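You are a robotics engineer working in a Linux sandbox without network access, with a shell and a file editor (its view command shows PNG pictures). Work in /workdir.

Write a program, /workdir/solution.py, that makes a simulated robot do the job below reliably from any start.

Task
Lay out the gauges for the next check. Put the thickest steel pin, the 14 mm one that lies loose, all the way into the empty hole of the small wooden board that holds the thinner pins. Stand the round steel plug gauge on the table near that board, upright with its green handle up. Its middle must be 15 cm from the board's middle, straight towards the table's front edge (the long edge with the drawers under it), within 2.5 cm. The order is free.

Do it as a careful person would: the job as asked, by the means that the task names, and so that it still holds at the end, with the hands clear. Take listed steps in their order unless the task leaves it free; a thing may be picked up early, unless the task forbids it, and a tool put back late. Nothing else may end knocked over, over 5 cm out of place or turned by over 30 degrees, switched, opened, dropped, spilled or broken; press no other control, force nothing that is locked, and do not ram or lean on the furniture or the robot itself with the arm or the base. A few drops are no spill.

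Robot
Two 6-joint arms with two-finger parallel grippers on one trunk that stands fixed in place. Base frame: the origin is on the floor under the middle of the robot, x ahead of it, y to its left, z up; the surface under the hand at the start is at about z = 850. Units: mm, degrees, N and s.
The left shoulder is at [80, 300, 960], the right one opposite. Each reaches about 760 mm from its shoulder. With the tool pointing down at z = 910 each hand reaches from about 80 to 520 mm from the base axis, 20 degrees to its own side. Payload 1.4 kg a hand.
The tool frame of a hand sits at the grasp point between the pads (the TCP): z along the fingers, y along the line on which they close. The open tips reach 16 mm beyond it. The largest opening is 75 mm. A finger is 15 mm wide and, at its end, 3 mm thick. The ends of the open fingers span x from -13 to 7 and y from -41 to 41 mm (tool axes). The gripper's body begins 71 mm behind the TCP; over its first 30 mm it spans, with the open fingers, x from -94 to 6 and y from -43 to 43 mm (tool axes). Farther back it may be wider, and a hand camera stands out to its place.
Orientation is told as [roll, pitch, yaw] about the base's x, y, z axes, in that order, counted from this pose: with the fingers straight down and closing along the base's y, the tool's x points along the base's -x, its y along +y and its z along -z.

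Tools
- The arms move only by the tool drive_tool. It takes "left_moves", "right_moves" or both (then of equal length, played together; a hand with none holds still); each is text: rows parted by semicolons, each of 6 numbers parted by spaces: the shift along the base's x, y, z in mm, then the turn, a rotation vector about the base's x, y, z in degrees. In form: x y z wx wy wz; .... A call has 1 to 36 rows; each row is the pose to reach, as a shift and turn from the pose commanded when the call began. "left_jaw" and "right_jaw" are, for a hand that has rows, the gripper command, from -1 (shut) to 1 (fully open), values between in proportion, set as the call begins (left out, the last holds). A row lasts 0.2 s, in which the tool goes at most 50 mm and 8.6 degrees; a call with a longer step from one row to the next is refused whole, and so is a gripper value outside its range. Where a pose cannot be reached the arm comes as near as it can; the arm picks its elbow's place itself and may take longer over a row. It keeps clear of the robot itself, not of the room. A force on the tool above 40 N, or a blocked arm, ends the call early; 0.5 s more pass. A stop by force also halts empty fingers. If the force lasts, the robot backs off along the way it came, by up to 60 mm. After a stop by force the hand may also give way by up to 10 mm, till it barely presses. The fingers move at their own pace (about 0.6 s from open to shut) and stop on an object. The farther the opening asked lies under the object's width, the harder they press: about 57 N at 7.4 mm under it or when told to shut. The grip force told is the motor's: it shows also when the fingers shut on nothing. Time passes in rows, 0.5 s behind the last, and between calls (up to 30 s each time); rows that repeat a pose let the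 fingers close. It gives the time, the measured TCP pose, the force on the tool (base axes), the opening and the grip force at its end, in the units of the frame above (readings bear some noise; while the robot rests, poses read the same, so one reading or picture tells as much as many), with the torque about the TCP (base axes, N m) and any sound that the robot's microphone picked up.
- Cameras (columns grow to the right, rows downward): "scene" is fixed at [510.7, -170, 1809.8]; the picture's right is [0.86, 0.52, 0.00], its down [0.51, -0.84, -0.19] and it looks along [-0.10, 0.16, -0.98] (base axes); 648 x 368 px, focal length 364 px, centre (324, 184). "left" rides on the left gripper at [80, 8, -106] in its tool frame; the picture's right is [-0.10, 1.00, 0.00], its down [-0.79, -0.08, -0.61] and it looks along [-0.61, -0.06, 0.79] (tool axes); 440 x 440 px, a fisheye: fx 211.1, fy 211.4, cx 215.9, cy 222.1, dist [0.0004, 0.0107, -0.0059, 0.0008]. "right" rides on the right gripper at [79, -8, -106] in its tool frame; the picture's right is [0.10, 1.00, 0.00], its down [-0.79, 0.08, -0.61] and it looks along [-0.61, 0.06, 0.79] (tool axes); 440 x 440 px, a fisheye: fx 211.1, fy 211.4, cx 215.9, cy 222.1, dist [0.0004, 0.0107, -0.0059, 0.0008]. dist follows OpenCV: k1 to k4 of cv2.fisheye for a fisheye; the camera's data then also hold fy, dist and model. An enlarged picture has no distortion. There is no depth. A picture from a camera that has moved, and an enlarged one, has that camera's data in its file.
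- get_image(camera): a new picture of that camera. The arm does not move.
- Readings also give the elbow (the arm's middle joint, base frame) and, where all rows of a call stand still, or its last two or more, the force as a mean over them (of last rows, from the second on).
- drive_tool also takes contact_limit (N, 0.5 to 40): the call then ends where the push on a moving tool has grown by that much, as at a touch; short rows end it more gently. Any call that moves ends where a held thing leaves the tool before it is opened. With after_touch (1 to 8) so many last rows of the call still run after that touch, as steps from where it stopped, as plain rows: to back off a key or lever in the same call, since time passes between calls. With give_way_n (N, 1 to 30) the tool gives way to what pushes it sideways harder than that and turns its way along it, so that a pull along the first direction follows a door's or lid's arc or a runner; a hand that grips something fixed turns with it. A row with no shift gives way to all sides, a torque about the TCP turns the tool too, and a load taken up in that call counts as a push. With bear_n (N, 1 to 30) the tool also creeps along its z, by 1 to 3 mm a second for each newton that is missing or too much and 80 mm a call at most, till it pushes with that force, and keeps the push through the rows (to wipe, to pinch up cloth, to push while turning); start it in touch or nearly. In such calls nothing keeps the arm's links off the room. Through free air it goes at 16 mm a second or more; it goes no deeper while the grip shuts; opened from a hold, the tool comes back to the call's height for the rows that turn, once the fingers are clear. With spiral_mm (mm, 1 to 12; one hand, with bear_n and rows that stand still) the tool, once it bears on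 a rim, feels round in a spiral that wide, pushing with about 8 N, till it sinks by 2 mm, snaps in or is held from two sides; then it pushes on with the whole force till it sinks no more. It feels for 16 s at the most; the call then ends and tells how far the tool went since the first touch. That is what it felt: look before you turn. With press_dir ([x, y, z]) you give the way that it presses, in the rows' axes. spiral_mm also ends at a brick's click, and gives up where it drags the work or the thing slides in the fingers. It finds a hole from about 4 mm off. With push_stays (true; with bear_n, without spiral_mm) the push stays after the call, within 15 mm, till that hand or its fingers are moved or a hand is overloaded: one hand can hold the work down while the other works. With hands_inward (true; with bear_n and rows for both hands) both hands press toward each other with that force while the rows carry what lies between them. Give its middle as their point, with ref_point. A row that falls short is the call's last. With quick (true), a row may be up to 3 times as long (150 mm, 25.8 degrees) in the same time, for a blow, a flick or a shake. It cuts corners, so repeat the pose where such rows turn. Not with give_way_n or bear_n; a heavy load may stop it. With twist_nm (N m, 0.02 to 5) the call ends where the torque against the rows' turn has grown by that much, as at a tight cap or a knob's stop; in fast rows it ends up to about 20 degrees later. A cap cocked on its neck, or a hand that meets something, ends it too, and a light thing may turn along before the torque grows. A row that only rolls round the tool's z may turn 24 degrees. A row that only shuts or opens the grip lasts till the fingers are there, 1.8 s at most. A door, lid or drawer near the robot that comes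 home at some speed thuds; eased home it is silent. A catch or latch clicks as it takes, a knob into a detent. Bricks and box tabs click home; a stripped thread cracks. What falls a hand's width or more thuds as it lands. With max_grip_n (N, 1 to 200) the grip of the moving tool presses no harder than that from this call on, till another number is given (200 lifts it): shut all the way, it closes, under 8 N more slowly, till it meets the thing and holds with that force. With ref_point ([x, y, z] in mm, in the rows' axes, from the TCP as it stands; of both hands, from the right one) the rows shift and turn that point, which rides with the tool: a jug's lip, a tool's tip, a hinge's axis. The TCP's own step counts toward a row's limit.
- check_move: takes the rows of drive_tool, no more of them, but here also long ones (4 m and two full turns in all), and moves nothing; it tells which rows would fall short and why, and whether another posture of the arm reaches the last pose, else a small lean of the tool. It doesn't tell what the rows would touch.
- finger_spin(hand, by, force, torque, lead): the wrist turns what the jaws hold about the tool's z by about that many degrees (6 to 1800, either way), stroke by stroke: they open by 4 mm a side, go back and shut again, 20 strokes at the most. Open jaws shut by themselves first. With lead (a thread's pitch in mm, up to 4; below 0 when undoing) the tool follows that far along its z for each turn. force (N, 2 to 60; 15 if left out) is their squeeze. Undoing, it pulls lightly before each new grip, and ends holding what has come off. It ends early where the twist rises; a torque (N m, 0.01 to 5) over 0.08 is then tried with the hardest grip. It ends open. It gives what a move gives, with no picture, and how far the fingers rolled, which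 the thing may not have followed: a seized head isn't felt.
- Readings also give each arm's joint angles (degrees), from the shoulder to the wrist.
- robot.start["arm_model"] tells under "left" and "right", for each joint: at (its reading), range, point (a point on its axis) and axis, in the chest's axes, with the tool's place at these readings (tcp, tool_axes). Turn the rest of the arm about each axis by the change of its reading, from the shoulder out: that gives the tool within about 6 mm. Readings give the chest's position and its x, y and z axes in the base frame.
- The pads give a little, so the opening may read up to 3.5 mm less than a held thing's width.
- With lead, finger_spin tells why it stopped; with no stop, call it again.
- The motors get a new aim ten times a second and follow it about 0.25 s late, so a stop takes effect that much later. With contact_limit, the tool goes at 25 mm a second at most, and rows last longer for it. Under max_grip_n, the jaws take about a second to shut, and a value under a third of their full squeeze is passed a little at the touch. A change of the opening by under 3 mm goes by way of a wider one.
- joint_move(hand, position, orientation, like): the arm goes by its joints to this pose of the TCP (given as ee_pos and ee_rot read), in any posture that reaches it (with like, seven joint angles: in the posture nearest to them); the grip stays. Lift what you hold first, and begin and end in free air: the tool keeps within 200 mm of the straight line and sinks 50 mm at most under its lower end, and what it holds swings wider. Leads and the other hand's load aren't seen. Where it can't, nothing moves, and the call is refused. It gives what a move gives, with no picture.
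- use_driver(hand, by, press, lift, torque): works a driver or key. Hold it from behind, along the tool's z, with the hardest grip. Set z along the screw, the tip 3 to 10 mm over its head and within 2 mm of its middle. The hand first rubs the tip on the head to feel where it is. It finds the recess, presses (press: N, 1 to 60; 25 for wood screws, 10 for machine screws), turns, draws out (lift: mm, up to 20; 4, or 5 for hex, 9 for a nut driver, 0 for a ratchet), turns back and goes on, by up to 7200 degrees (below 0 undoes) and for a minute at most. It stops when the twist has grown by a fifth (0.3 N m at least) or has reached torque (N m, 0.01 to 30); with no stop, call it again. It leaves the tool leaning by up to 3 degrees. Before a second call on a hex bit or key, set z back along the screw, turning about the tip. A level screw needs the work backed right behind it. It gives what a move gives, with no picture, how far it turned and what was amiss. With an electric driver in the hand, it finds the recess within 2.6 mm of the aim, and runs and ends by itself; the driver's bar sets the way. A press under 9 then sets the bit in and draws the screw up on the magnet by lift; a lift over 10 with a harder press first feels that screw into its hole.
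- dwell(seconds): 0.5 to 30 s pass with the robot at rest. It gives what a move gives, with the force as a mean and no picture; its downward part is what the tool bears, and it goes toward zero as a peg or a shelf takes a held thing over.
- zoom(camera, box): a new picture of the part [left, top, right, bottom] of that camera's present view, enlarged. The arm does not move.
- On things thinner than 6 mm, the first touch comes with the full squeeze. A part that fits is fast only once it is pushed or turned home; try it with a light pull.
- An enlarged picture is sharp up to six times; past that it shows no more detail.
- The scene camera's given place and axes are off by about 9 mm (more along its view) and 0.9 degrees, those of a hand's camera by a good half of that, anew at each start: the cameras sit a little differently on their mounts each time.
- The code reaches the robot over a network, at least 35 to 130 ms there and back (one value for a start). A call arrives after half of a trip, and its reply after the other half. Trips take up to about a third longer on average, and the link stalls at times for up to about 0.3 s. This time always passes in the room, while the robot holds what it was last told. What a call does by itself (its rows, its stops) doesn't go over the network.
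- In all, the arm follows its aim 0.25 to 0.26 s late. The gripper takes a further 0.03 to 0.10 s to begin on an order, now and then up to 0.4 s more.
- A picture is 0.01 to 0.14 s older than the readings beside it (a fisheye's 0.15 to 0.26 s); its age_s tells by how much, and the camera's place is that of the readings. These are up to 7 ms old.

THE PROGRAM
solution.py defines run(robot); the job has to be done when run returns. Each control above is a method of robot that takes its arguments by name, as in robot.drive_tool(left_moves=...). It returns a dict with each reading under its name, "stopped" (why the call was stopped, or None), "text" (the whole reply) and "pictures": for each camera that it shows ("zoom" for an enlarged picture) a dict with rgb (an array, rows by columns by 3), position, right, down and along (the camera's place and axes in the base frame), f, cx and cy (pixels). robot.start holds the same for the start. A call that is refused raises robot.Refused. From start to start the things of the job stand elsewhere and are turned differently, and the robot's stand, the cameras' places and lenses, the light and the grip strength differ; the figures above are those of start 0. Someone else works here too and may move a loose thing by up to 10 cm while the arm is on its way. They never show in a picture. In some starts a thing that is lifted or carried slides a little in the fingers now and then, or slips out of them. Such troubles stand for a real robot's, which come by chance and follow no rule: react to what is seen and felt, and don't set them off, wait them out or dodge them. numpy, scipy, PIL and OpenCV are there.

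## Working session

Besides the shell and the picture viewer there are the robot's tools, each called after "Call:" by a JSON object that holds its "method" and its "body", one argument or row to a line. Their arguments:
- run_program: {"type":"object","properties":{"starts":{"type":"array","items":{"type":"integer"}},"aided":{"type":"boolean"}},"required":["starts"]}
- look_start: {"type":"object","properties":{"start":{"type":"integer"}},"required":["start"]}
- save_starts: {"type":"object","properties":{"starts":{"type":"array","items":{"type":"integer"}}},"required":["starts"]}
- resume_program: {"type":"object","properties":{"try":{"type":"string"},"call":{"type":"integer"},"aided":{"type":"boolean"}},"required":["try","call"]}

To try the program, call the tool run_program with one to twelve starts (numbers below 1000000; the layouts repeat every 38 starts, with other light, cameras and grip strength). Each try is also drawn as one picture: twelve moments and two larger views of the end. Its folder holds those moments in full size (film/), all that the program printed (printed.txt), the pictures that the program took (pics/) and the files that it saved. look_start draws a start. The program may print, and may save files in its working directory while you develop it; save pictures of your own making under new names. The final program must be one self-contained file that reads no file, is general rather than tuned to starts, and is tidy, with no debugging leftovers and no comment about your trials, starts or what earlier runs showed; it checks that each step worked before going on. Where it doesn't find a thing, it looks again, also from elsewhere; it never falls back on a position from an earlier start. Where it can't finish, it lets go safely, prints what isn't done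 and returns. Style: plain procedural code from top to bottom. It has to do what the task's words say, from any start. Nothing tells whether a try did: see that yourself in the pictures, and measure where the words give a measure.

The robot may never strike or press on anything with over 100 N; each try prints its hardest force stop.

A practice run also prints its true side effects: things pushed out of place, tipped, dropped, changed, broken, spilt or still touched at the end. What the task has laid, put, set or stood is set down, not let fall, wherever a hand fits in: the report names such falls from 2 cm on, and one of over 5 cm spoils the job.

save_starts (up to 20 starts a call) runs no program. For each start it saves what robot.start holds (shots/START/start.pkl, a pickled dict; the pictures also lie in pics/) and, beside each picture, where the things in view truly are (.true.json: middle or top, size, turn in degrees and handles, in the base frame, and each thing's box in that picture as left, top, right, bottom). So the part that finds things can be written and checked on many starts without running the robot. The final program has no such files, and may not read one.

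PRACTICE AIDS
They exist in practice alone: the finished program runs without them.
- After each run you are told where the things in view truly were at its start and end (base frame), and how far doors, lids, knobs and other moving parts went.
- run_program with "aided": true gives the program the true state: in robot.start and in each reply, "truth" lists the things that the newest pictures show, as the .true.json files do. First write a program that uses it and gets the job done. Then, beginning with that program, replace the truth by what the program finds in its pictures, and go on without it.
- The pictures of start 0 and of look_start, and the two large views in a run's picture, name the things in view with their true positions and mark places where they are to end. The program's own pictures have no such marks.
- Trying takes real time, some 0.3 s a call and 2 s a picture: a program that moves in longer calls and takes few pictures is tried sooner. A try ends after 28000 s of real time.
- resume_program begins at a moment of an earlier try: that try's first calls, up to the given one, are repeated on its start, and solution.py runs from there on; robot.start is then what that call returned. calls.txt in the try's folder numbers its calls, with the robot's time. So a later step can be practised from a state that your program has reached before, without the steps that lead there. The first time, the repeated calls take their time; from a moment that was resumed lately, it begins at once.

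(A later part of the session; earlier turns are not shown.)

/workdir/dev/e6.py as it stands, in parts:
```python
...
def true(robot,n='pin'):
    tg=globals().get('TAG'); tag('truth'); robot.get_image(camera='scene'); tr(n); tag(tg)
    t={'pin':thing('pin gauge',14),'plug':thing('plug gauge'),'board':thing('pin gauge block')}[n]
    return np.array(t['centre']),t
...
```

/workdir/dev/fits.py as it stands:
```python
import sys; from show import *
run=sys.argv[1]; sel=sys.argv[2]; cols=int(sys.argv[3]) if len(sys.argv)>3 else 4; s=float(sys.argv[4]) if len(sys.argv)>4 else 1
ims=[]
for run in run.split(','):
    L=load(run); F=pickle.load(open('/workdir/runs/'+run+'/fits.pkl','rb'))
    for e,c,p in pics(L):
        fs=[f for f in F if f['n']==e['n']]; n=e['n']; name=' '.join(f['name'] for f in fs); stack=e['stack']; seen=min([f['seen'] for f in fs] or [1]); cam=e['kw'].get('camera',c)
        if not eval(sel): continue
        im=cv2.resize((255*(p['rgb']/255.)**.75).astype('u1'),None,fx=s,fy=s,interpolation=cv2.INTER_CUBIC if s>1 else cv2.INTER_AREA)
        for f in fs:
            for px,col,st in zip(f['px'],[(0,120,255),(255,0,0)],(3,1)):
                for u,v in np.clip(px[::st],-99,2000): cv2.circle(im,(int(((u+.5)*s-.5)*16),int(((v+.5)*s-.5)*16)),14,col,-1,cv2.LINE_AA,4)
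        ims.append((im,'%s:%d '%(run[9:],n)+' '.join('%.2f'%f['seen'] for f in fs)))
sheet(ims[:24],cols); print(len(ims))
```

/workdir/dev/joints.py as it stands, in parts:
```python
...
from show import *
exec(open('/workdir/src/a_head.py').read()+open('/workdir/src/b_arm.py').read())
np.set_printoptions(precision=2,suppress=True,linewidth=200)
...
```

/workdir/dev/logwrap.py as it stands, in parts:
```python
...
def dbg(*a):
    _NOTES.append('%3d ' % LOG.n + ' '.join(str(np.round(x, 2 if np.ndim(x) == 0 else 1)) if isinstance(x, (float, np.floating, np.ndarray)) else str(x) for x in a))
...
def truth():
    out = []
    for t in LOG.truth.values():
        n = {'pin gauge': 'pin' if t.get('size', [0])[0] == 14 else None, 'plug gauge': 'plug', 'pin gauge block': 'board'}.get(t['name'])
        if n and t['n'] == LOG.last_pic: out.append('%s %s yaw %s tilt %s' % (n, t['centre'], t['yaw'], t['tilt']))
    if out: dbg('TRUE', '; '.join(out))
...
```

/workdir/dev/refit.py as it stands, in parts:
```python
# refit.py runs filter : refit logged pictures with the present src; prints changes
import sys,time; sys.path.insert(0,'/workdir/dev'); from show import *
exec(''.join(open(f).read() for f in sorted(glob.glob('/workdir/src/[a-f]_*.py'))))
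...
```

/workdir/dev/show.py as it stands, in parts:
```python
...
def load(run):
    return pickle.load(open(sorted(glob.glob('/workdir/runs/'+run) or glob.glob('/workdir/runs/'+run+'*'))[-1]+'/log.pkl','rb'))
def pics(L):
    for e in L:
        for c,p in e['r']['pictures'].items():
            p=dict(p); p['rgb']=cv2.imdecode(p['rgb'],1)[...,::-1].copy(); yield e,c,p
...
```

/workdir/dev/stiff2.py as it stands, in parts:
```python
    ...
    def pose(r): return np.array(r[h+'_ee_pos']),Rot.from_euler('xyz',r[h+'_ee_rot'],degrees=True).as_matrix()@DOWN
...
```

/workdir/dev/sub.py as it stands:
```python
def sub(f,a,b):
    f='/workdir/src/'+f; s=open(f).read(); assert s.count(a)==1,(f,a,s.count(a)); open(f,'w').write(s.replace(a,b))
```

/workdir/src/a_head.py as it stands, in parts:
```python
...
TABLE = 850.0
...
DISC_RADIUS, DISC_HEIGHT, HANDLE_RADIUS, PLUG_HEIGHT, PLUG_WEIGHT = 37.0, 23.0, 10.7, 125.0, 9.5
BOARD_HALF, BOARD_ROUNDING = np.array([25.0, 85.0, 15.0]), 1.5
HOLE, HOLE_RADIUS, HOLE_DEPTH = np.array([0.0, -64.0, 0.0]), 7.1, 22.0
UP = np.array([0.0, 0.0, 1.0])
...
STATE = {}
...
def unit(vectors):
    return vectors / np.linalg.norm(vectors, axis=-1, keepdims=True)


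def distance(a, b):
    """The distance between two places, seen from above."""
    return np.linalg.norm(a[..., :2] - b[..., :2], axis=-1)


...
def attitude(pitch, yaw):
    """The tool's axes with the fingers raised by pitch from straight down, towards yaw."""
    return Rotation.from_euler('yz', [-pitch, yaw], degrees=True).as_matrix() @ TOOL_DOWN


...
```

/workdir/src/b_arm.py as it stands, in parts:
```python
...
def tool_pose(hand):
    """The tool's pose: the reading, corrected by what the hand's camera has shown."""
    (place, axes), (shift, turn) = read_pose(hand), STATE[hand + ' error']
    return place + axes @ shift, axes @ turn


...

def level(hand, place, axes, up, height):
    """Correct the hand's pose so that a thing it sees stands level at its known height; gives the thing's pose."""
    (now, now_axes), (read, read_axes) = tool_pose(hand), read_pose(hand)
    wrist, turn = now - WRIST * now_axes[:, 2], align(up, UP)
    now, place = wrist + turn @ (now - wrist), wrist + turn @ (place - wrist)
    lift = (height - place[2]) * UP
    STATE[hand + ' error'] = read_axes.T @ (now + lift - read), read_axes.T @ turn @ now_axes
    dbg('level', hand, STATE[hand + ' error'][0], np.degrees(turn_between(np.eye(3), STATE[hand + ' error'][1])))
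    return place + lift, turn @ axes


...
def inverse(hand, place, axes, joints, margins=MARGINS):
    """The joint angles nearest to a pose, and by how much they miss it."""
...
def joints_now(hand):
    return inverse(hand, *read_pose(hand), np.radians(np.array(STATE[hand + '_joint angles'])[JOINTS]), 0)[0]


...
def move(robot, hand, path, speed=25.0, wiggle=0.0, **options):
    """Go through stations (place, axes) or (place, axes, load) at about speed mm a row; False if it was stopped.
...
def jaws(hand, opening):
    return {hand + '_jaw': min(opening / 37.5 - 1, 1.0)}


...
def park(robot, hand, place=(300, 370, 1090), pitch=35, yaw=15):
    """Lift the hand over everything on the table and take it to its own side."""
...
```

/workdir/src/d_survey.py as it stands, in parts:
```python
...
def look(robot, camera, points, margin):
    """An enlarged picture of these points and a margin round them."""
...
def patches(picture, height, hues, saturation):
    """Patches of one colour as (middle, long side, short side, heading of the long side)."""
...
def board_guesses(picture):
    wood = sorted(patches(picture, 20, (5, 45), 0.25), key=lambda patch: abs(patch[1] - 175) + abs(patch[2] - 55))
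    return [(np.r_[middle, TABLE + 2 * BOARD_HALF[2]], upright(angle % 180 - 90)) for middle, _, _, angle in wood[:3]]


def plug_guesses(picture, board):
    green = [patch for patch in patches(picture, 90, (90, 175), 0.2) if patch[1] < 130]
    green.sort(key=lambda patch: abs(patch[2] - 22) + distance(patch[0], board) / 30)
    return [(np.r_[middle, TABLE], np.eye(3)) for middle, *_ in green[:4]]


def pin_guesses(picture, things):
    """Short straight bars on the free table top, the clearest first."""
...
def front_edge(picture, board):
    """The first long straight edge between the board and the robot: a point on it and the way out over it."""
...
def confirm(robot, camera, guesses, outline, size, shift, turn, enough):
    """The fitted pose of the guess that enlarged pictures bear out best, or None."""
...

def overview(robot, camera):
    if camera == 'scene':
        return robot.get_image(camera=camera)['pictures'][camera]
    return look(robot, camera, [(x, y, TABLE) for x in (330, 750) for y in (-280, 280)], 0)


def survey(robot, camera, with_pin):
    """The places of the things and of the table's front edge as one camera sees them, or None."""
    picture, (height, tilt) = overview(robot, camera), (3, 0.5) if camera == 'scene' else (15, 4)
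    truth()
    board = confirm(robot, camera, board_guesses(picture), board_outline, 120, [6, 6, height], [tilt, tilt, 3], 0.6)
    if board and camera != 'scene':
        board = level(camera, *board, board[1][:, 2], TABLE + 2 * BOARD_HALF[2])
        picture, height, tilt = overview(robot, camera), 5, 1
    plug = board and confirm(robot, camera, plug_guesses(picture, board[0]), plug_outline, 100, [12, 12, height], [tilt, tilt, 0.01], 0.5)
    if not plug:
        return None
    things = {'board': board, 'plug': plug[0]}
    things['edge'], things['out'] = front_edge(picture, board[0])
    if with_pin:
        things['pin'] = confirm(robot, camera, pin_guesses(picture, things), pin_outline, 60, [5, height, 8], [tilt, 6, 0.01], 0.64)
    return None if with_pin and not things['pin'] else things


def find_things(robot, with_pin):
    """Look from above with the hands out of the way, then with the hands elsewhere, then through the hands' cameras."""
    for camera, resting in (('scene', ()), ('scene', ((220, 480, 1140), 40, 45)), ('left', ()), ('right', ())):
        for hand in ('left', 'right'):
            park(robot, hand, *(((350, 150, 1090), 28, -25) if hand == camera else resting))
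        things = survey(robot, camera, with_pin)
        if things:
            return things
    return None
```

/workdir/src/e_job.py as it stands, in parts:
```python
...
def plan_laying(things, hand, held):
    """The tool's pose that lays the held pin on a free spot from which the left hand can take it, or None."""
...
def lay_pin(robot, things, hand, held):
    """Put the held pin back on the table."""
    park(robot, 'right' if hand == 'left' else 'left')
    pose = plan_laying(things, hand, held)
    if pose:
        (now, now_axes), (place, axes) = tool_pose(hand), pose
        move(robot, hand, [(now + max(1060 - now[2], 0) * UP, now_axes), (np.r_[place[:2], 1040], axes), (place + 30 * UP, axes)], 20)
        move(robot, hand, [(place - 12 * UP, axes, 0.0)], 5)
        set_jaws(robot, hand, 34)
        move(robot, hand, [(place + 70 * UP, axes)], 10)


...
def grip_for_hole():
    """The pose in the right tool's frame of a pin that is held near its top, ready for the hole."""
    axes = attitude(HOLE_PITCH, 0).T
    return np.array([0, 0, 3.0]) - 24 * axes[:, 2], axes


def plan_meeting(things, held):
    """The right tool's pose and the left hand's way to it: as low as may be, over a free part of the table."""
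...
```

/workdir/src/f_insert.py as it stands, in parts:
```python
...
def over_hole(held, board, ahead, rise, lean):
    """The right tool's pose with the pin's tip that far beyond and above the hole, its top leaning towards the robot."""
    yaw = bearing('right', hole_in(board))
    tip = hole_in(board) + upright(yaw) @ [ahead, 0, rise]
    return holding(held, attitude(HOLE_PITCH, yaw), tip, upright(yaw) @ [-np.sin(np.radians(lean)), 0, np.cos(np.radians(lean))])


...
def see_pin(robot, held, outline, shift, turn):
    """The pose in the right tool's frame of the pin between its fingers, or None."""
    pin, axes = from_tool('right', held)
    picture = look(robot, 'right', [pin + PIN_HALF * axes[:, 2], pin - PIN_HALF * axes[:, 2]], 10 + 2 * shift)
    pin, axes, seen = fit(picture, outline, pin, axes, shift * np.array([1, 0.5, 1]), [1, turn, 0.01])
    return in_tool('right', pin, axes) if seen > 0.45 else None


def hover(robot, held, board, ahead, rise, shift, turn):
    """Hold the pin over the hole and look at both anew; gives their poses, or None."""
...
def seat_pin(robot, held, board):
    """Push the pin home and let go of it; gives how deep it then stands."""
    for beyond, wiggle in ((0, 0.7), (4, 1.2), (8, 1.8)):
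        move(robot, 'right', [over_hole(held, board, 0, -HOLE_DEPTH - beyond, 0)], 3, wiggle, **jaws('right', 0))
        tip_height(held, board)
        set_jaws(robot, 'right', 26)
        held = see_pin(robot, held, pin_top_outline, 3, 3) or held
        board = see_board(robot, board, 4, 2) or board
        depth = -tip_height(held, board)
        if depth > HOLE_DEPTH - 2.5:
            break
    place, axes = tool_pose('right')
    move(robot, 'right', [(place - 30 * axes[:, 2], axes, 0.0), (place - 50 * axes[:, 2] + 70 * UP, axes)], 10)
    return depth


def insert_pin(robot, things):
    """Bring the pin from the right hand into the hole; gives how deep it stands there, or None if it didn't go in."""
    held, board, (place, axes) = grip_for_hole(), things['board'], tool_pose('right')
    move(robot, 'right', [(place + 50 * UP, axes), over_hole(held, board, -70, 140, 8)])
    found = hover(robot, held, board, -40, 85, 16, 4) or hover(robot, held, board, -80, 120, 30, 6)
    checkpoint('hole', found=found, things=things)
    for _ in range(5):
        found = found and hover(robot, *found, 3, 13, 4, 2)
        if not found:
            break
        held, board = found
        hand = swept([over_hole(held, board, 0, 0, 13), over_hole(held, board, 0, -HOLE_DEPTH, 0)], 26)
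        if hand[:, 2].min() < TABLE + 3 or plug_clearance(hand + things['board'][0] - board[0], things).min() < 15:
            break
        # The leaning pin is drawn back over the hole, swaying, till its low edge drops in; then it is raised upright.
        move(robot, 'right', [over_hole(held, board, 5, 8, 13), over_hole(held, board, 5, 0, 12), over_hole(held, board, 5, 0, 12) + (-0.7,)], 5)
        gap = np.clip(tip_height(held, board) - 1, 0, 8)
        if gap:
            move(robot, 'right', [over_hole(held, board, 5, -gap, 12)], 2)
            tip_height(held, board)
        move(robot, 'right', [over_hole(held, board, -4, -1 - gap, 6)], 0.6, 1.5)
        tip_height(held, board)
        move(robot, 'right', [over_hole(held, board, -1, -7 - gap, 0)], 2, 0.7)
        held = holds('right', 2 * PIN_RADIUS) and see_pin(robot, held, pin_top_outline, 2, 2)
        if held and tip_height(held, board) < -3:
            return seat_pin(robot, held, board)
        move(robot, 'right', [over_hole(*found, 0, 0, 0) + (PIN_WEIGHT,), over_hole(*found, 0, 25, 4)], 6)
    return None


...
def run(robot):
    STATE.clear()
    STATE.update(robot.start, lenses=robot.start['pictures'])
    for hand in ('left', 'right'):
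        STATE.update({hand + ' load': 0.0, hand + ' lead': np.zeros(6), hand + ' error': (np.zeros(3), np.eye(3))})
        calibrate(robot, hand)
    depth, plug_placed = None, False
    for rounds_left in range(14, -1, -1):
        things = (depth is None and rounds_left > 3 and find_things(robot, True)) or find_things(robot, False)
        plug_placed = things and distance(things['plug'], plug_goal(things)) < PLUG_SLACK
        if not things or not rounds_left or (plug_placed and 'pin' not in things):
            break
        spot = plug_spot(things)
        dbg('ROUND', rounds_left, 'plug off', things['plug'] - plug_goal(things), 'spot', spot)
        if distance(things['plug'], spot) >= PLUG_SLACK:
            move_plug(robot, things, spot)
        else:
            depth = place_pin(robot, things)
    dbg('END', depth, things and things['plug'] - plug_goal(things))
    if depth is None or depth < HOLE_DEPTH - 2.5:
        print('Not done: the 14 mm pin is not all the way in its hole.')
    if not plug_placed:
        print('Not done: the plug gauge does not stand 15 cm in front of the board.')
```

View /workdir/pics/a.png

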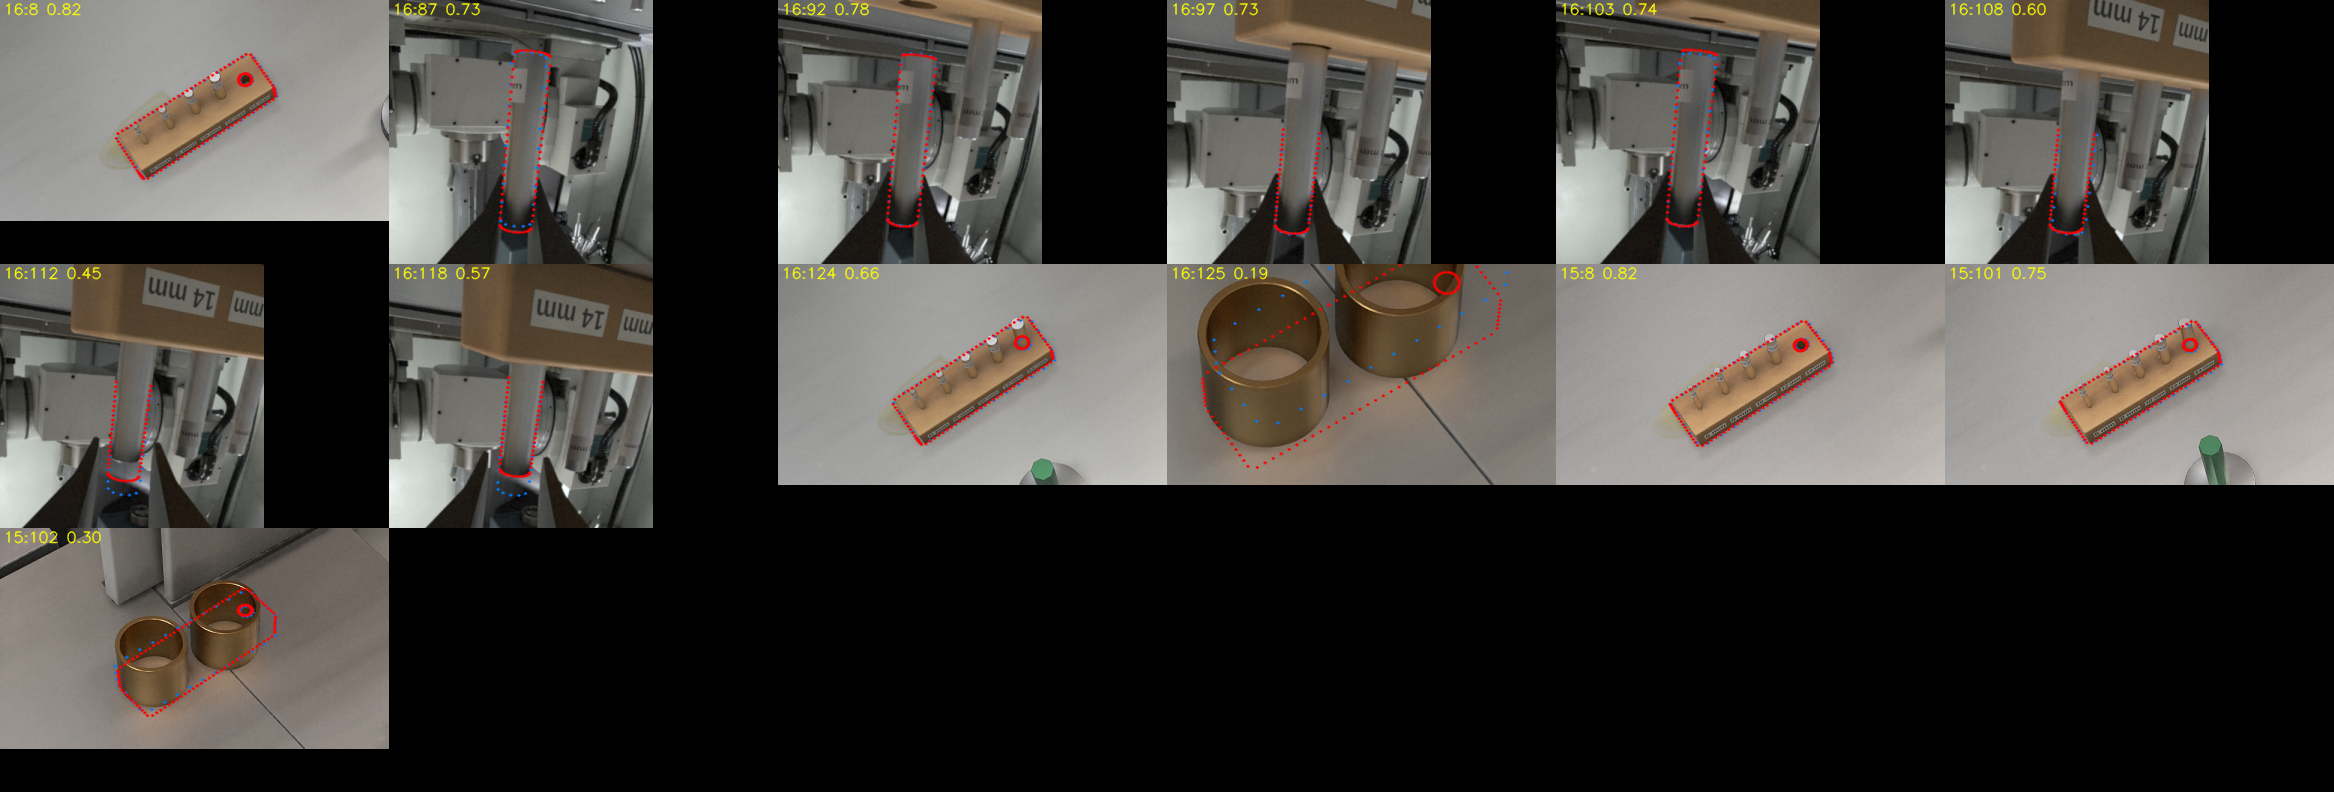

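```bash
cd /workdir; cat > /tmp/ed.py <<'E'
import sys; sys.path.insert(0,'/workdir/dev')
from sub import sub
sub('f_insert.py',"[over_hole(held, board, 5, 8, 13), over_hole(held, board, 5, 0, 12), over_hole(held, board, 5, 0, 12) + (-0.7,)]","[over_hole(held, board, 4, 8, 13), over_hole(held, board, 4, 0, 12), over_hole(held, board, 4, 0, 12) + (-0.7,)]")
sub('f_insert.py',"over_hole(held, board, 5, -gap, 12)","over_hole(held, board, 4, -gap, 12)")
sub('f_insert.py',"over_hole(held, board, -4, -1 - gap, 6)","over_hole(held, board, -6, -1 - gap, 6)")
sub('f_insert.py',"over_hole(held, board, -1, -7 - gap, 0)","over_hole(held, board, -4, -7 - gap, 0)")
sub('f_insert.py',"over_hole(held, board, 0, -HOLE_DEPTH - beyond, 0)","over_hole(held, board, -3, -HOLE_DEPTH - beyond, 0)")
sub('f_insert.py',"see_pin(robot, held, pin_top_outline, 3, 3) or held","see_pin(robot, held, pin_top_outline, 6, 2) or held")
sub('f_insert.py',"shift * np.array([1, 0.5, 1]), [1, turn, 0.01]","[3, 1.5, shift], [1, turn, 0.01]")
sub('d_survey.py',"[tilt, tilt, 3], 0.6)","[tilt, tilt, 3], 0.5)")
sub('e_job.py',"""    pose = plan_laying(things, hand, held)
""","""    pose = plan_laying(things, hand, held)
    dbg('LAY', hand, pose and pose[0])
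""")
E
python3 /tmp/ed.py
cat > dev/x3.py <<'E'

def experiment(robot):
    g = globals(); count = {}
    def once(name, replacement, times=1):
        real = g[name]
        def f(*a):
            count[name] = count.get(name, 0) + 1
            return replacement(real, *a) if count[name] <= times else real(*a)
        g[name] = f
    def meet_and_fail(real, robot, things, held):
        plan = plan_meeting(things, held); move(robot, 'left', plan[1][:2]); move(robot, 'right', [plan[0]], **jaws('right', 40)); move(robot, 'left', plan[1][2:]); return False
    def hover_and_fail(real, robot, things):
        held, board, (place, axes) = grip_for_hole(), things['board'], tool_pose('right')
        move(robot, 'right', [(place + 50 * UP, axes), over_hole(held, board, -70, 140, 8)])
        hover(robot, *hover(robot, held, board, -40, 85, 16, 4), 3, 13, 4, 2)
    once('hand_over', meet_and_fail); once('insert_pin', hover_and_fail)
    real_survey = survey
    def blind(robot, camera, with_pin):
        count['s'] = count.get('s', 0) + 1
        if count['s'] in (1, 2, 4, 5, 6): return None
        r = real_survey(robot, camera, with_pin); dbg('SURVEY', camera, r); return r
    g['survey'] = blind
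    _main(robot)
_main = run
E
dev/build.sh dev/x3.py
```

```text
1014 solution.py
```

Call:
{"method": "run_program", "body": {
  "starts": [17,18,22],
  "aided": true
}}

```text
start 17: the program ran to its end; ended at 71 s after 41 calls; force stops 0; side effects: none; picture: runs/019_start17/film.png
truly, at the start (base frame, mm): pin gauge middle [485.0, 100.0, 857.0], turned -90.0 degrees; 14 mm hole top [680.0, -84.0, 858.0], turned -90.0 degrees; plug gauge middle [532.0, -126.0, 912.0], turned -105.0 degrees; loading table top [740.0, 221.0, 850.0], turned -90.0 degrees; tool holder middle [430.0, -555.0, 937.0], turned -90.0 degrees; right table drawer middle [532.0, -110.0, 726.0], slid to 0.0 (shut 0.0, open 320.0); tool holder rack middle [535.0, -555.0, 881.0], turned 0.0 degrees; tool holder middle [570.0, -555.0, 945.0], turned -90.0 degrees; left table drawer middle [532.0, 540.0, 726.0], slid to 0.0 (shut 0.0, open 320.0); tool holder middle [640.0, -555.0, 949.0], turned -90.0 degrees; pin gauge middle [680.0, -52.0, 893.0], turned -90.0 degrees; pin gauge middle [680.0, 44.0, 893.0], turned -90.0 degrees; pin gauge middle [680.0, -20.0, 893.0], turned -90.0 degrees; pin gauge block middle [680.0, -20.0, 865.0], turned -90.0 degrees; pin gauge middle [680.0, 12.0, 893.0], turned -90.0 degrees
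truly, at the end (base frame, mm): pin gauge middle [485.0, 100.0, 857.0], turned -90.0 degrees; 14 mm hole top [680.0, -84.0, 858.0], turned -90.0 degrees; plug gauge middle [532.0, -126.0, 912.0], turned -105.0 degrees; loading table top [740.0, 221.0, 850.0], turned -90.0 degrees; pin gauge middle [680.0, -52.0, 893.0], turned -90.0 degrees; pin gauge middle [680.0, -20.0, 893.0], turned -90.0 degrees; right table drawer middle [532.0, -110.0, 726.0], slid to 0.0 (shut 0.0, open 320.0); pin gauge middle [680.0, 12.0, 893.0], turned -90.0 degrees; pin gauge block middle [680.0, -20.0, 865.0], turned -90.0 degrees; left table drawer middle [532.0, 540.0, 726.0], slid to 0.0 (shut 0.0, open 320.0); pin gauge middle [680.0, 44.0, 893.0], turned -90.0 degrees; tool holder middle [430.0, -555.0, 937.0], turned -90.0 degrees; sponge middle [480.0, 750.0, 866.0]
truly, parts that move: right table drawer slides from 0 (shut) to 320 (open) mm: 0 at the start, 0 to 0 on the way, 0 at the end; left table drawer slides from 0 (shut) to 320 (open) mm: 0 at the start, 0 to 0 on the way, 0 at the end
Not done: the 14 mm pin is not all the way in its hole.
Not done: the plug gauge does not stand 15 cm in front of the board.

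start 18: the program ran to its end; ended at 69 s after 39 calls; force stops 0; side effects: none; picture: runs/019_start18/film.png
truly, at the start (base frame, mm): pin gauge middle [435.0, 150.0, 857.0], turned -90.0 degrees; 14 mm hole top [630.0, -34.0, 858.0], turned -90.0 degrees; plug gauge middle [537.0, -194.0, 912.0], turned -156.0 degrees; loading table top [690.0, 271.0, 850.0], turned -90.0 degrees; tool holder middle [380.0, -505.0, 937.0], turned -90.0 degrees; tool holder rack middle [485.0, -505.0, 881.0], turned 0.0 degrees; tool holder middle [520.0, -505.0, 945.0], turned -90.0 degrees; tool holder middle [590.0, -505.0, 949.0], turned -90.0 degrees; right table drawer middle [482.0, -60.0, 726.0], slid to 0.0 (shut 0.0, open 320.0); pin gauge middle [630.0, 94.0, 893.0], turned -90.0 degrees; pin gauge middle [630.0, 62.0, 893.0], turned -90.0 degrees; left table drawer middle [482.0, 590.0, 726.0], slid to 0.0 (shut 0.0, open 320.0); pin gauge middle [630.0, 30.0, 893.0], turned -90.0 degrees; pin gauge block middle [630.0, 30.0, 865.0], turned -90.0 degrees; pin gauge middle [630.0, -2.0, 893.0], turned -90.0 degrees; bronze sleeve middle [825.0, -350.0, 877.0], turned -70.0 degrees
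truly, at the end (base frame, mm): pin gauge middle [435.0, 150.0, 857.0], turned -90.0 degrees; 14 mm hole top [630.0, -34.0, 858.0], turned -90.0 degrees; plug gauge middle [537.0, -194.0, 912.0], turned -156.0 degrees; loading table top [690.0, 271.0, 850.0], turned -90.0 degrees; pin gauge middle [630.0, -2.0, 893.0], turned -90.0 degrees; pin gauge middle [630.0, 30.0, 893.0], turned -90.0 degrees; tool holder middle [380.0, -505.0, 937.0], turned -90.0 degrees; right table drawer middle [482.0, -60.0, 726.0], slid to 0.0 (shut 0.0, open 320.0); pin gauge block middle [630.0, 30.0, 865.0], turned -90.0 degrees; pin gauge middle [630.0, 62.0, 893.0], turned -90.0 degrees; pin gauge middle [630.0, 94.0, 893.0], turned -90.0 degrees; tool holder middle [520.0, -505.0, 945.0], turned -90.0 degrees; tool holder rack middle [485.0, -505.0, 881.0], turned 0.0 degrees
truly, parts that move: right table drawer slides from 0 (shut) to 320 (open) mm: 0 at the start, 0 to 0 on the way, 0 at the end; left table drawer slides from 0 (shut) to 320 (open) mm: 0 at the start, 0 to 0 on the way, 0 at the end
Not done: the 14 mm pin is not all the way in its hole.
Not done: the plug gauge does not stand 15 cm in front of the board.

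start 22: the program ran to its end; ended at 71 s after 43 calls; force stops 0; side effects: none; picture: runs/019_start22/film.png
truly, at the start (base frame, mm): pin gauge middle [485.0, 200.0, 857.0], turned -90.0 degrees; 14 mm hole top [680.0, 16.0, 858.0], turned -90.0 degrees; plug gauge middle [615.0, -164.0, 912.0], turned -48.0 degrees; loading table top [740.0, 321.0, 850.0], turned -90.0 degrees; tool holder middle [430.0, -455.0, 937.0], turned -90.0 degrees; tool holder rack middle [535.0, -455.0, 881.0], turned 0.0 degrees; tool holder middle [570.0, -455.0, 945.0], turned -90.0 degrees; tool holder middle [640.0, -455.0, 949.0], turned -90.0 degrees; pin gauge middle [680.0, 144.0, 893.0], turned -90.0 degrees; pin gauge middle [680.0, 112.0, 893.0], turned -90.0 degrees; right table drawer middle [532.0, -10.0, 726.0], slid to 0.0 (shut 0.0, open 320.0); pin gauge middle [680.0, 80.0, 893.0], turned -90.0 degrees; pin gauge block middle [680.0, 80.0, 865.0], turned -90.0 degrees; pin gauge middle [680.0, 48.0, 893.0], turned -90.0 degrees; left table drawer middle [532.0, 640.0, 726.0], slid to 0.0 (shut 0.0, open 320.0)
truly, at the end (base frame, mm): pin gauge middle [485.0, 200.0, 857.0], turned -90.0 degrees; 14 mm hole top [680.0, 16.0, 858.0], turned -90.0 degrees; plug gauge middle [615.0, -164.0, 912.0], turned -48.0 degrees; loading table top [740.0, 321.0, 850.0], turned -90.0 degrees; tool holder middle [430.0, -455.0, 937.0], turned -90.0 degrees; tool holder middle [570.0, -455.0, 945.0], turned -90.0 degrees; tool holder rack middle [535.0, -455.0, 881.0], turned 0.0 degrees; right table drawer middle [532.0, -10.0, 726.0], slid to 0.0 (shut 0.0, open 320.0); pin gauge middle [680.0, 48.0, 893.0], turned -90.0 degrees; tool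 holder middle [640.0, -455.0, 949.0], turned -90.0 degrees; pin gauge middle [680.0, 80.0, 893.0], turned -90.0 degrees
truly, parts that move: right table drawer slides from 0 (shut) to 320 (open) mm: 0 at the start, 0 to 0 on the way, 0 at the end; left table drawer slides from 0 (shut) to 320 (open) mm: 0 at the start, 0 to 0 on the way, 0 at the end
Not done: the 14 mm pin is not all the way in its hole.
Not done: the plug gauge does not stand 15 cm in front of the board.
```

```bash
cd /workdir; cut -c1-140 runs/019_start18/notes.txt | head -40; python3 dev/fits.py 019_start18,019_start17,019_start22 "n>8 and n<24" 6 0.7
```

```text
  2 fit  [393.3 300.  887.6] d [ 4.5 -2.6 -2.4] [ 0. -0. -0.] seen 0.92
  4 fit  [ 399.  -303.4  880. ] d [-3.  -0.4  4.4] [-0. -0.  0.] seen 0.97
  5 move left [ 300.  370. 1090.] miss [ 0.5 -0.8  0. ] [-0.3 -0.1 -0.2]
  6 move right [ 300. -370. 1090.] miss [ 1.  -0.6  0.2] [0.3 0.  0. ]
  7 move left [ 220.  480. 1140.] miss [-0.6 -0.1  1.3] [0.3 0.1 0.4]
  8 move right [ 220. -480. 1140.] miss [0.7 0.5 1. ] [-0.5  0.1 -0.3]
  9 move left [ 350.  150. 1090.] miss [-1.7  2.1 -0.5] [ 0.4  0.3 -0.2]
 10 move right [ 300. -370. 1090.] miss [-0.4 -1.4  2.5] [-0.4 -0.4 -0.2]
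 12 TRUE pin [435.0, 150.0, 857.0] yaw -90.0 tilt 90; plug [537.0, -194.0, 912.0] yaw -156.0 tilt 0; board [630.0, 30.0, 865.0] yaw -90.0 ti
 14 fit board [ 823.1 -314.1  892.2] d [ 2.1 -2.1 12.2] [-0.8  0.4  7.7] seen 0.27
 16 fit board [632.1  21.7 882.5] d [-5.8  9.   2.5] [-1.3  0.8 -4.1] seen 0.94
 16 level left [1.3 4.2 3.2] [-1.3 -0.1  0.7]
 18 SURVEY left None
 19 move left [ 300.  370. 1090.] miss [ 1.6 -0.3  0.4] [-0.1  0.4  0.2]
 20 move right [ 350. -150. 1090.] miss [-0.2  0.   0. ] [-0.2 -0.3  0.3]
 21 move right [ 300. -370. 1090.] miss [ 3.5 -1.8 -0.3] [-0.1  0.   0. ]
 22 move left [ 220.  480. 1140.] miss [ 0.2  0.3 -0.3] [-0.3  0.2  0.2]
 23 move right [ 220. -480. 1140.] miss [-0.9  0.2  1.1] [-0.2 -0.3 -0.1]
 24 move left [ 350.  150. 1090.] miss [-2.9  1.6 -2. ] [ 0.   0.3 -0.1]
 25 move right [ 300. -370. 1090.] miss [-0.7  0.1  0.5] [-0.  -0.1 -0.4]
 27 TRUE pin [435.0, 150.0, 857.0] yaw -90.0 tilt 90; plug [537.0, -194.0, 912.0] yaw -156.0 tilt 0; board [630.0, 30.0, 865.0] yaw -90.0 ti
 29 fit board [637.6  30.2 879.3] d [-4.4  4.2 -0.7] [-0.1  0.  -0.1] seen 0.93
 29 level left [1.  4.5 2.4] [-1.4 -0.1  0.8]
 31 SURVEY left None
 32 move left [ 300.  370. 1090.] miss [-0.2  1.4 -0.1] [0.1 0.  0.3]
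 33 move right [ 350. -150. 1090.] miss [-0.6  1.3 -0.5] [ 0.  -0.   0.4]
 35 TRUE pin [435.0, 150.0, 857.0] yaw -90.0 tilt 90; plug [537.0, -194.0, 912.0] yaw -156.0 tilt 0; board [630.0, 30.0, 865.0] yaw -90.0 ti
 37 fit board [621.1  29.5 866.2] d [ 17.1   8.5 -13.8] [-1.   2.5 -0. ] seen 0.92
 37 level right [-5.8 -0.3  4.8] [ 0.1 -2.7 -0.1]
 39 SURVEY right None
 39 END None None
12
```

View /workdir/pics/a.png

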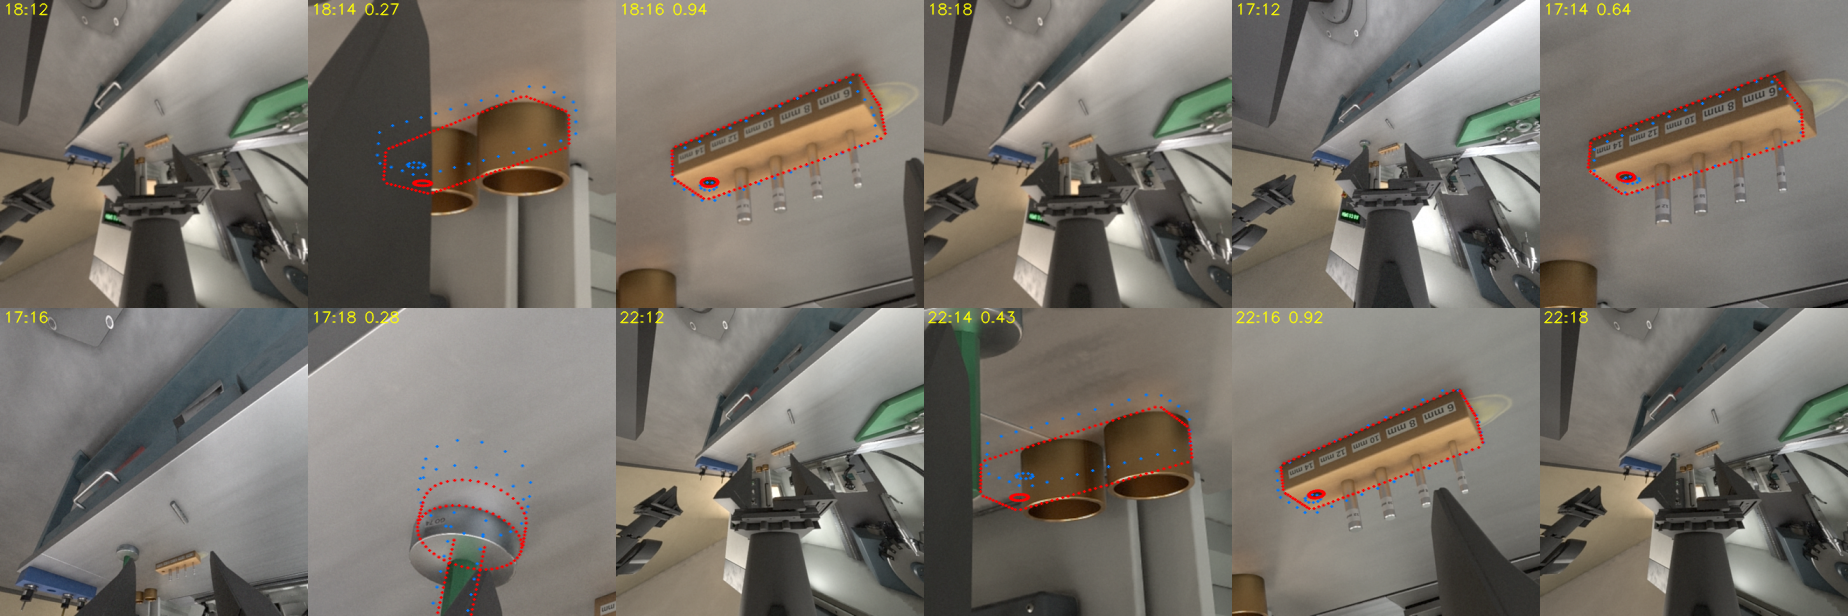

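```bash
cd /workdir; cat > /tmp/ed.py <<'E'
import sys; sys.path.insert(0,'/workdir/dev')
from sub import sub
s=open('/workdir/src/d_survey.py').read()
s=s[:s.index('def overview(')]+'''def overview(robot, camera):
    if camera == 'scene':
        return robot.get_image(camera=camera)['pictures'][camera]
    return look(robot, camera, [(x, y, TABLE) for x in (360, 700) for y in (-230, 230)], 0)


def survey(robot, camera, things, with_pin):
    """Add what this camera finds: the board together with the plug gauge and the table's front edge, and the loose pin."""
    picture, (shift, height, tilt) = overview(robot, camera), (6, 3, 0.5) if camera == 'scene' else (12, 15, 4)
    truth()
    board = confirm(robot, camera, board_guesses(picture), board_outline, 120, [shift, shift, height], [tilt, tilt, 3], 0.5)
    if board and camera != 'scene':
        board = level(camera, *board, board[1][:, 2], things['board'][0] if things else TABLE + 2 * BOARD_HALF[2])
        picture, height, tilt = overview(robot, camera), 5, 1
    if board and not things:
        plug = confirm(robot, camera, plug_guesses(picture, board[0]), plug_outline, 100, [2 * shift, 2 * shift, height], [tilt, tilt, 0.01], 0.5)
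        if plug:
            edge, out = front_edge(picture, board[0])
            things.update(board=board, plug=plug[0], edge=edge, out=out)
    if things and with_pin:
        pin = confirm(robot, camera, pin_guesses(picture, things), pin_outline, 60, [shift, height, shift + 2], [tilt, 6, 0.01], 0.64)
        if pin:
            things['pin'] = pin
    dbg('SURVEY', camera, *['%s %s' % (key, value[0] if key in ('board', 'pin') else value) for key, value in things.items()])


def find_things(robot, with_pin):
    """Look from above with the hands out of the way, then with the hands elsewhere, then through the hands' cameras."""
    things = {}
    for camera, resting in (('scene', ()), ('scene', ((220, 480, 1140), 40, 45)), ('left', ()), ('right', ())):
        for hand in sorted(('left', 'right'), key=lambda hand: hand == camera):
            park(robot, hand, *(((330, 170, 1150), 38, -22) if hand == camera else resting))
        survey(robot, camera, things, with_pin)
        if things and ('pin' in things or not with_pin):
            break
    return things
'''
open('/workdir/src/d_survey.py','w').write(s)
sub('d_survey.py','''    green = [patch for patch in patches(picture, 90, (90, 175), 0.2) if patch[1] < 130]
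    green.sort(key=lambda patch: abs(patch[2] - 22) + distance(patch[0], board) / 30)
    return [(np.r_[middle, TABLE], np.eye(3)) for middle, *_ in green[:4]]
''','''    """The handle's top is at the far end of a narrow green patch."""
    green = sorted(patches(picture, PLUG_HEIGHT, (90, 175), 0.2), key=lambda patch: abs(patch[2] - 22) + distance(patch[0], board) / 30)
    return [(np.r_[middle + unit(middle - picture['position'][:2]) * (length - width) / 2, TABLE], np.eye(3)) for middle, length, width, _ in green[:4]]
''')
sub('b_arm.py','''def level(hand, place, axes, up, height):
    """Correct the hand's pose so that a thing it sees stands level at its known height; gives the thing's pose."""''','''def level(hand, place, axes, up, known):
    """Correct the hand's pose so that a thing it sees stands level at its known height or place; gives the thing's pose."""''')
sub('b_arm.py','''    lift = (height - place[2]) * UP
    STATE[hand + ' error'] = read_axes.T @ (now + lift - read)''','''    shift = known - place if np.ndim(known) else (known - place[2]) * UP
    STATE[hand + ' error'] = read_axes.T @ (now + shift - read)''')
sub('b_arm.py',"return place + lift, turn @ axes","return place + shift, turn @ axes")
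sub('f_insert.py',"things = (depth is None and rounds_left > 3 and find_things(robot, True)) or find_things(robot, False)","things = find_things(robot, depth is None and rounds_left > 3)")
E
python3 /tmp/ed.py
cat > dev/t10.py <<'E'
import pickle,json,glob,time
exec(''.join(open(f).read() for f in sorted(glob.glob('/workdir/src/[a-f]_*.py'))))
np.set_printoptions(precision=0,suppress=True,linewidth=200)
import sys; sys.path.insert(0,'/workdir/dev'); from show import *
E=[]
for s in range(38):
    st=pickle.load(open('/workdir/shots/%d/start.pkl'%s,'rb')); p=st['pictures']['scene']
    T=json.load(open(glob.glob('/workdir/shots/%d/pics/*scene*.true.json'%s)[0])); T=T if isinstance(T,list) else T['things']
    b=[t for t in T if t['name']=='pin gauge block'][0]['centre']; g=[t for t in T if t['name']=='plug gauge']
    B=board_guesses(p)[0][0]; G=plug_guesses(p,B)
    if g: e=(G[0][0]-B-(np.array(g[0]['centre'])-b))[:2]; E.append(e); 
    if g and np.linalg.norm(e)>14: print(s,e,[x[0] for x in G],g[0]['centre'])
print(np.mean(E,0),np.median(np.abs(E),0))
STATE.update(st); STATE['left error']=(np.zeros(3),np.eye(3)); print(inverse('left',np.array([330,170,1150.]),attitude(38,-22),joints_now('left')))
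E=[]
for d in glob.glob('/workdir/runs/01[68]*'):
    L=load(d.split('/')[-1]); F=pickle.load(open(d+'/fits.pkl','rb'))
    for e,c,p in pics(L):
        if e['name']=='get_image':
            f=[f for f in F if e['n']<f['n']<e['n']+5 and f['name']=='plug_outline' and f['seen']>.6]
            if f: E.append((plug_guesses(p,board_guesses(p)[0][0])[0][0]-f[0]['best'][0])[:2])
print(len(E),np.mean(E,0),np.abs(E).max(0))
E
python3 dev/t10.py
python3 - <<'E'
s=open('/workdir/dev/x3.py').read()
s=s[:s.index('    def blind')]+'''    def blind(robot, camera, things, with_pin):
        count['s'] = count.get('s', 0) + 1
        if count['s'] in (1, 2): return
        if camera == 'left' and count.get('round') == 2: count['round'] = 3; return
        if camera == 'scene' and count.get('round', 0) < 3:
            if not things: count['round'] = count.get('round', 0) + 1
            if count['round'] < 3: with_pin = False
        real_survey(robot, camera, things, with_pin)
    g['survey'] = blind
    _main(robot)
_main = run
'''
open('/workdir/dev/x3.py','w').write(s)
E
dev/build.sh dev/x3.py
```

```text
[-2. -0.] [2. 2.]
(array([ 0., -0.,  1.,  1.,  2.,  0.]), np.float64(0.0016155301789801163))
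51 [-1.  1.] [5. 5.]
1021 solution.py
```

Call:
{"method": "run_program", "body": {
  "starts": [17,18,22],
  "aided": true
}}

```text
start 17: the program ran to its end; ended at 181 s after 101 calls; force stops 0; side effects: none; picture: runs/020_start17/film.png
truly, at the start (base frame, mm): pin gauge middle [485.0, 100.0, 857.0], turned -90.0 degrees; 14 mm hole top [680.0, -84.0, 858.0], turned -90.0 degrees; plug gauge middle [532.0, -126.0, 912.0], turned -105.0 degrees; loading table top [740.0, 221.0, 850.0], turned -90.0 degrees; tool holder middle [430.0, -555.0, 937.0], turned -90.0 degrees; right table drawer middle [532.0, -110.0, 726.0], slid to 0.0 (shut 0.0, open 320.0); tool holder rack middle [535.0, -555.0, 881.0], turned 0.0 degrees; tool holder middle [570.0, -555.0, 945.0], turned -90.0 degrees; left table drawer middle [532.0, 540.0, 726.0], slid to 0.0 (shut 0.0, open 320.0); tool holder middle [640.0, -555.0, 949.0], turned -90.0 degrees; pin gauge middle [680.0, -52.0, 893.0], turned -90.0 degrees; pin gauge middle [680.0, 44.0, 893.0], turned -90.0 degrees; pin gauge middle [680.0, -20.0, 893.0], turned -90.0 degrees; pin gauge block middle [680.0, -20.0, 865.0], turned -90.0 degrees; pin gauge middle [680.0, 12.0, 893.0], turned -90.0 degrees
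truly, at the end (base frame, mm): pin gauge middle [531.0, 145.0, 857.0], turned -112.0 degrees; 14 mm hole top [680.0, -84.0, 858.0], turned -90.0 degrees; plug gauge middle [527.0, -20.0, 912.0], turned -94.0 degrees; loading table top [740.0, 221.0, 850.0], turned -90.0 degrees
truly, parts that move: right table drawer slides from 0 (shut) to 320 (open) mm: 0 at the start, 0 to 0 on the way, 0 at the end; left table drawer slides from 0 (shut) to 320 (open) mm: 0 at the start, 0 to 0 on the way, 0 at the end
Not done: the 14 mm pin is not all the way in its hole.

start 18: the program ran to its end; ended at 137 s after 87 calls; force stops 0; side effects: none; picture: runs/020_start18/film.png
truly, at the start (base frame, mm): pin gauge middle [435.0, 150.0, 857.0], turned -90.0 degrees; 14 mm hole top [630.0, -34.0, 858.0], turned -90.0 degrees; plug gauge middle [537.0, -194.0, 912.0], turned -156.0 degrees; loading table top [690.0, 271.0, 850.0], turned -90.0 degrees; tool holder middle [380.0, -505.0, 937.0], turned -90.0 degrees; tool holder rack middle [485.0, -505.0, 881.0], turned 0.0 degrees; tool holder middle [520.0, -505.0, 945.0], turned -90.0 degrees; tool holder middle [590.0, -505.0, 949.0], turned -90.0 degrees; right table drawer middle [482.0, -60.0, 726.0], slid to 0.0 (shut 0.0, open 320.0); pin gauge middle [630.0, 94.0, 893.0], turned -90.0 degrees; pin gauge middle [630.0, 62.0, 893.0], turned -90.0 degrees; left table drawer middle [482.0, 590.0, 726.0], slid to 0.0 (shut 0.0, open 320.0); pin gauge middle [630.0, 30.0, 893.0], turned -90.0 degrees; pin gauge block middle [630.0, 30.0, 865.0], turned -90.0 degrees; pin gauge middle [630.0, -2.0, 893.0], turned -90.0 degrees; bronze sleeve middle [825.0, -350.0, 877.0], turned -70.0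 degrees
truly, at the end (base frame, mm): pin gauge middle [410.0, 75.0, 857.0], turned 105.0 degrees; 14 mm hole top [630.0, -34.0, 858.0], turned -90.0 degrees; plug gauge middle [482.0, 35.0, 912.0], turned -120.0 degrees; loading table top [690.0, 271.0, 850.0], turned -90.0 degrees; tool holder middle [380.0, -505.0, 937.0], turned -90.0 degrees; pin gauge middle [630.0, -2.0, 893.0], turned -90.0 degrees; pin gauge middle [630.0, 30.0, 893.0], turned -90.0 degrees; tool holder middle [520.0, -505.0, 945.0], turned -90.0 degrees
truly, parts that move: right table drawer slides from 0 (shut) to 320 (open) mm: 0 at the start, 0 to 0 on the way, 0 at the end; left table drawer slides from 0 (shut) to 320 (open) mm: 0 at the start, 0 to 0 on the way, 0 at the end
Not done: the 14 mm pin is not all the way in its hole.

start 22: the program ran to its end; ended at 393 s after 220 calls; force stops 0; side effects: none; picture: runs/020_start22/film.png
truly, at the start (base frame, mm): pin gauge middle [485.0, 200.0, 857.0], turned -90.0 degrees; 14 mm hole top [680.0, 16.0, 858.0], turned -90.0 degrees; plug gauge middle [615.0, -164.0, 912.0], turned -48.0 degrees; loading table top [740.0, 321.0, 850.0], turned -90.0 degrees; tool holder middle [430.0, -455.0, 937.0], turned -90.0 degrees; tool holder rack middle [535.0, -455.0, 881.0], turned 0.0 degrees; tool holder middle [570.0, -455.0, 945.0], turned -90.0 degrees; tool holder middle [640.0, -455.0, 949.0], turned -90.0 degrees; pin gauge middle [680.0, 144.0, 893.0], turned -90.0 degrees; pin gauge middle [680.0, 112.0, 893.0], turned -90.0 degrees; right table drawer middle [532.0, -10.0, 726.0], slid to 0.0 (shut 0.0, open 320.0); pin gauge middle [680.0, 80.0, 893.0], turned -90.0 degrees; pin gauge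 block middle [680.0, 80.0, 865.0], turned -90.0 degrees; pin gauge middle [680.0, 48.0, 893.0], turned -90.0 degrees; left table drawer middle [532.0, 640.0, 726.0], slid to 0.0 (shut 0.0, open 320.0)
truly, at the end (base frame, mm): pin gauge middle [674.0, 16.0, 893.0], turned 94.0 degrees; 14 mm hole top [674.0, 16.0, 858.0], turned -92.0 degrees; plug gauge middle [524.0, 75.0, 912.0], turned -26.0 degrees; loading table top [740.0, 321.0, 850.0], turned -90.0 degrees; tool holder middle [430.0, -455.0, 937.0], turned -90.0 degrees; tool holder middle [570.0, -455.0, 945.0], turned -90.0 degrees; tool holder rack middle [535.0, -455.0, 881.0], turned 0.0 degrees; tool holder middle [640.0, -455.0, 949.0], turned -90.0 degrees
truly, parts that move: right table drawer slides from 0 (shut) to 320 (open) mm: 0 at the start, 0 to 0 on the way, 0 at the end; left table drawer slides from 0 (shut) to 320 (open) mm: 0 at the start, 0 to 0 on the way, 0 at the end
```

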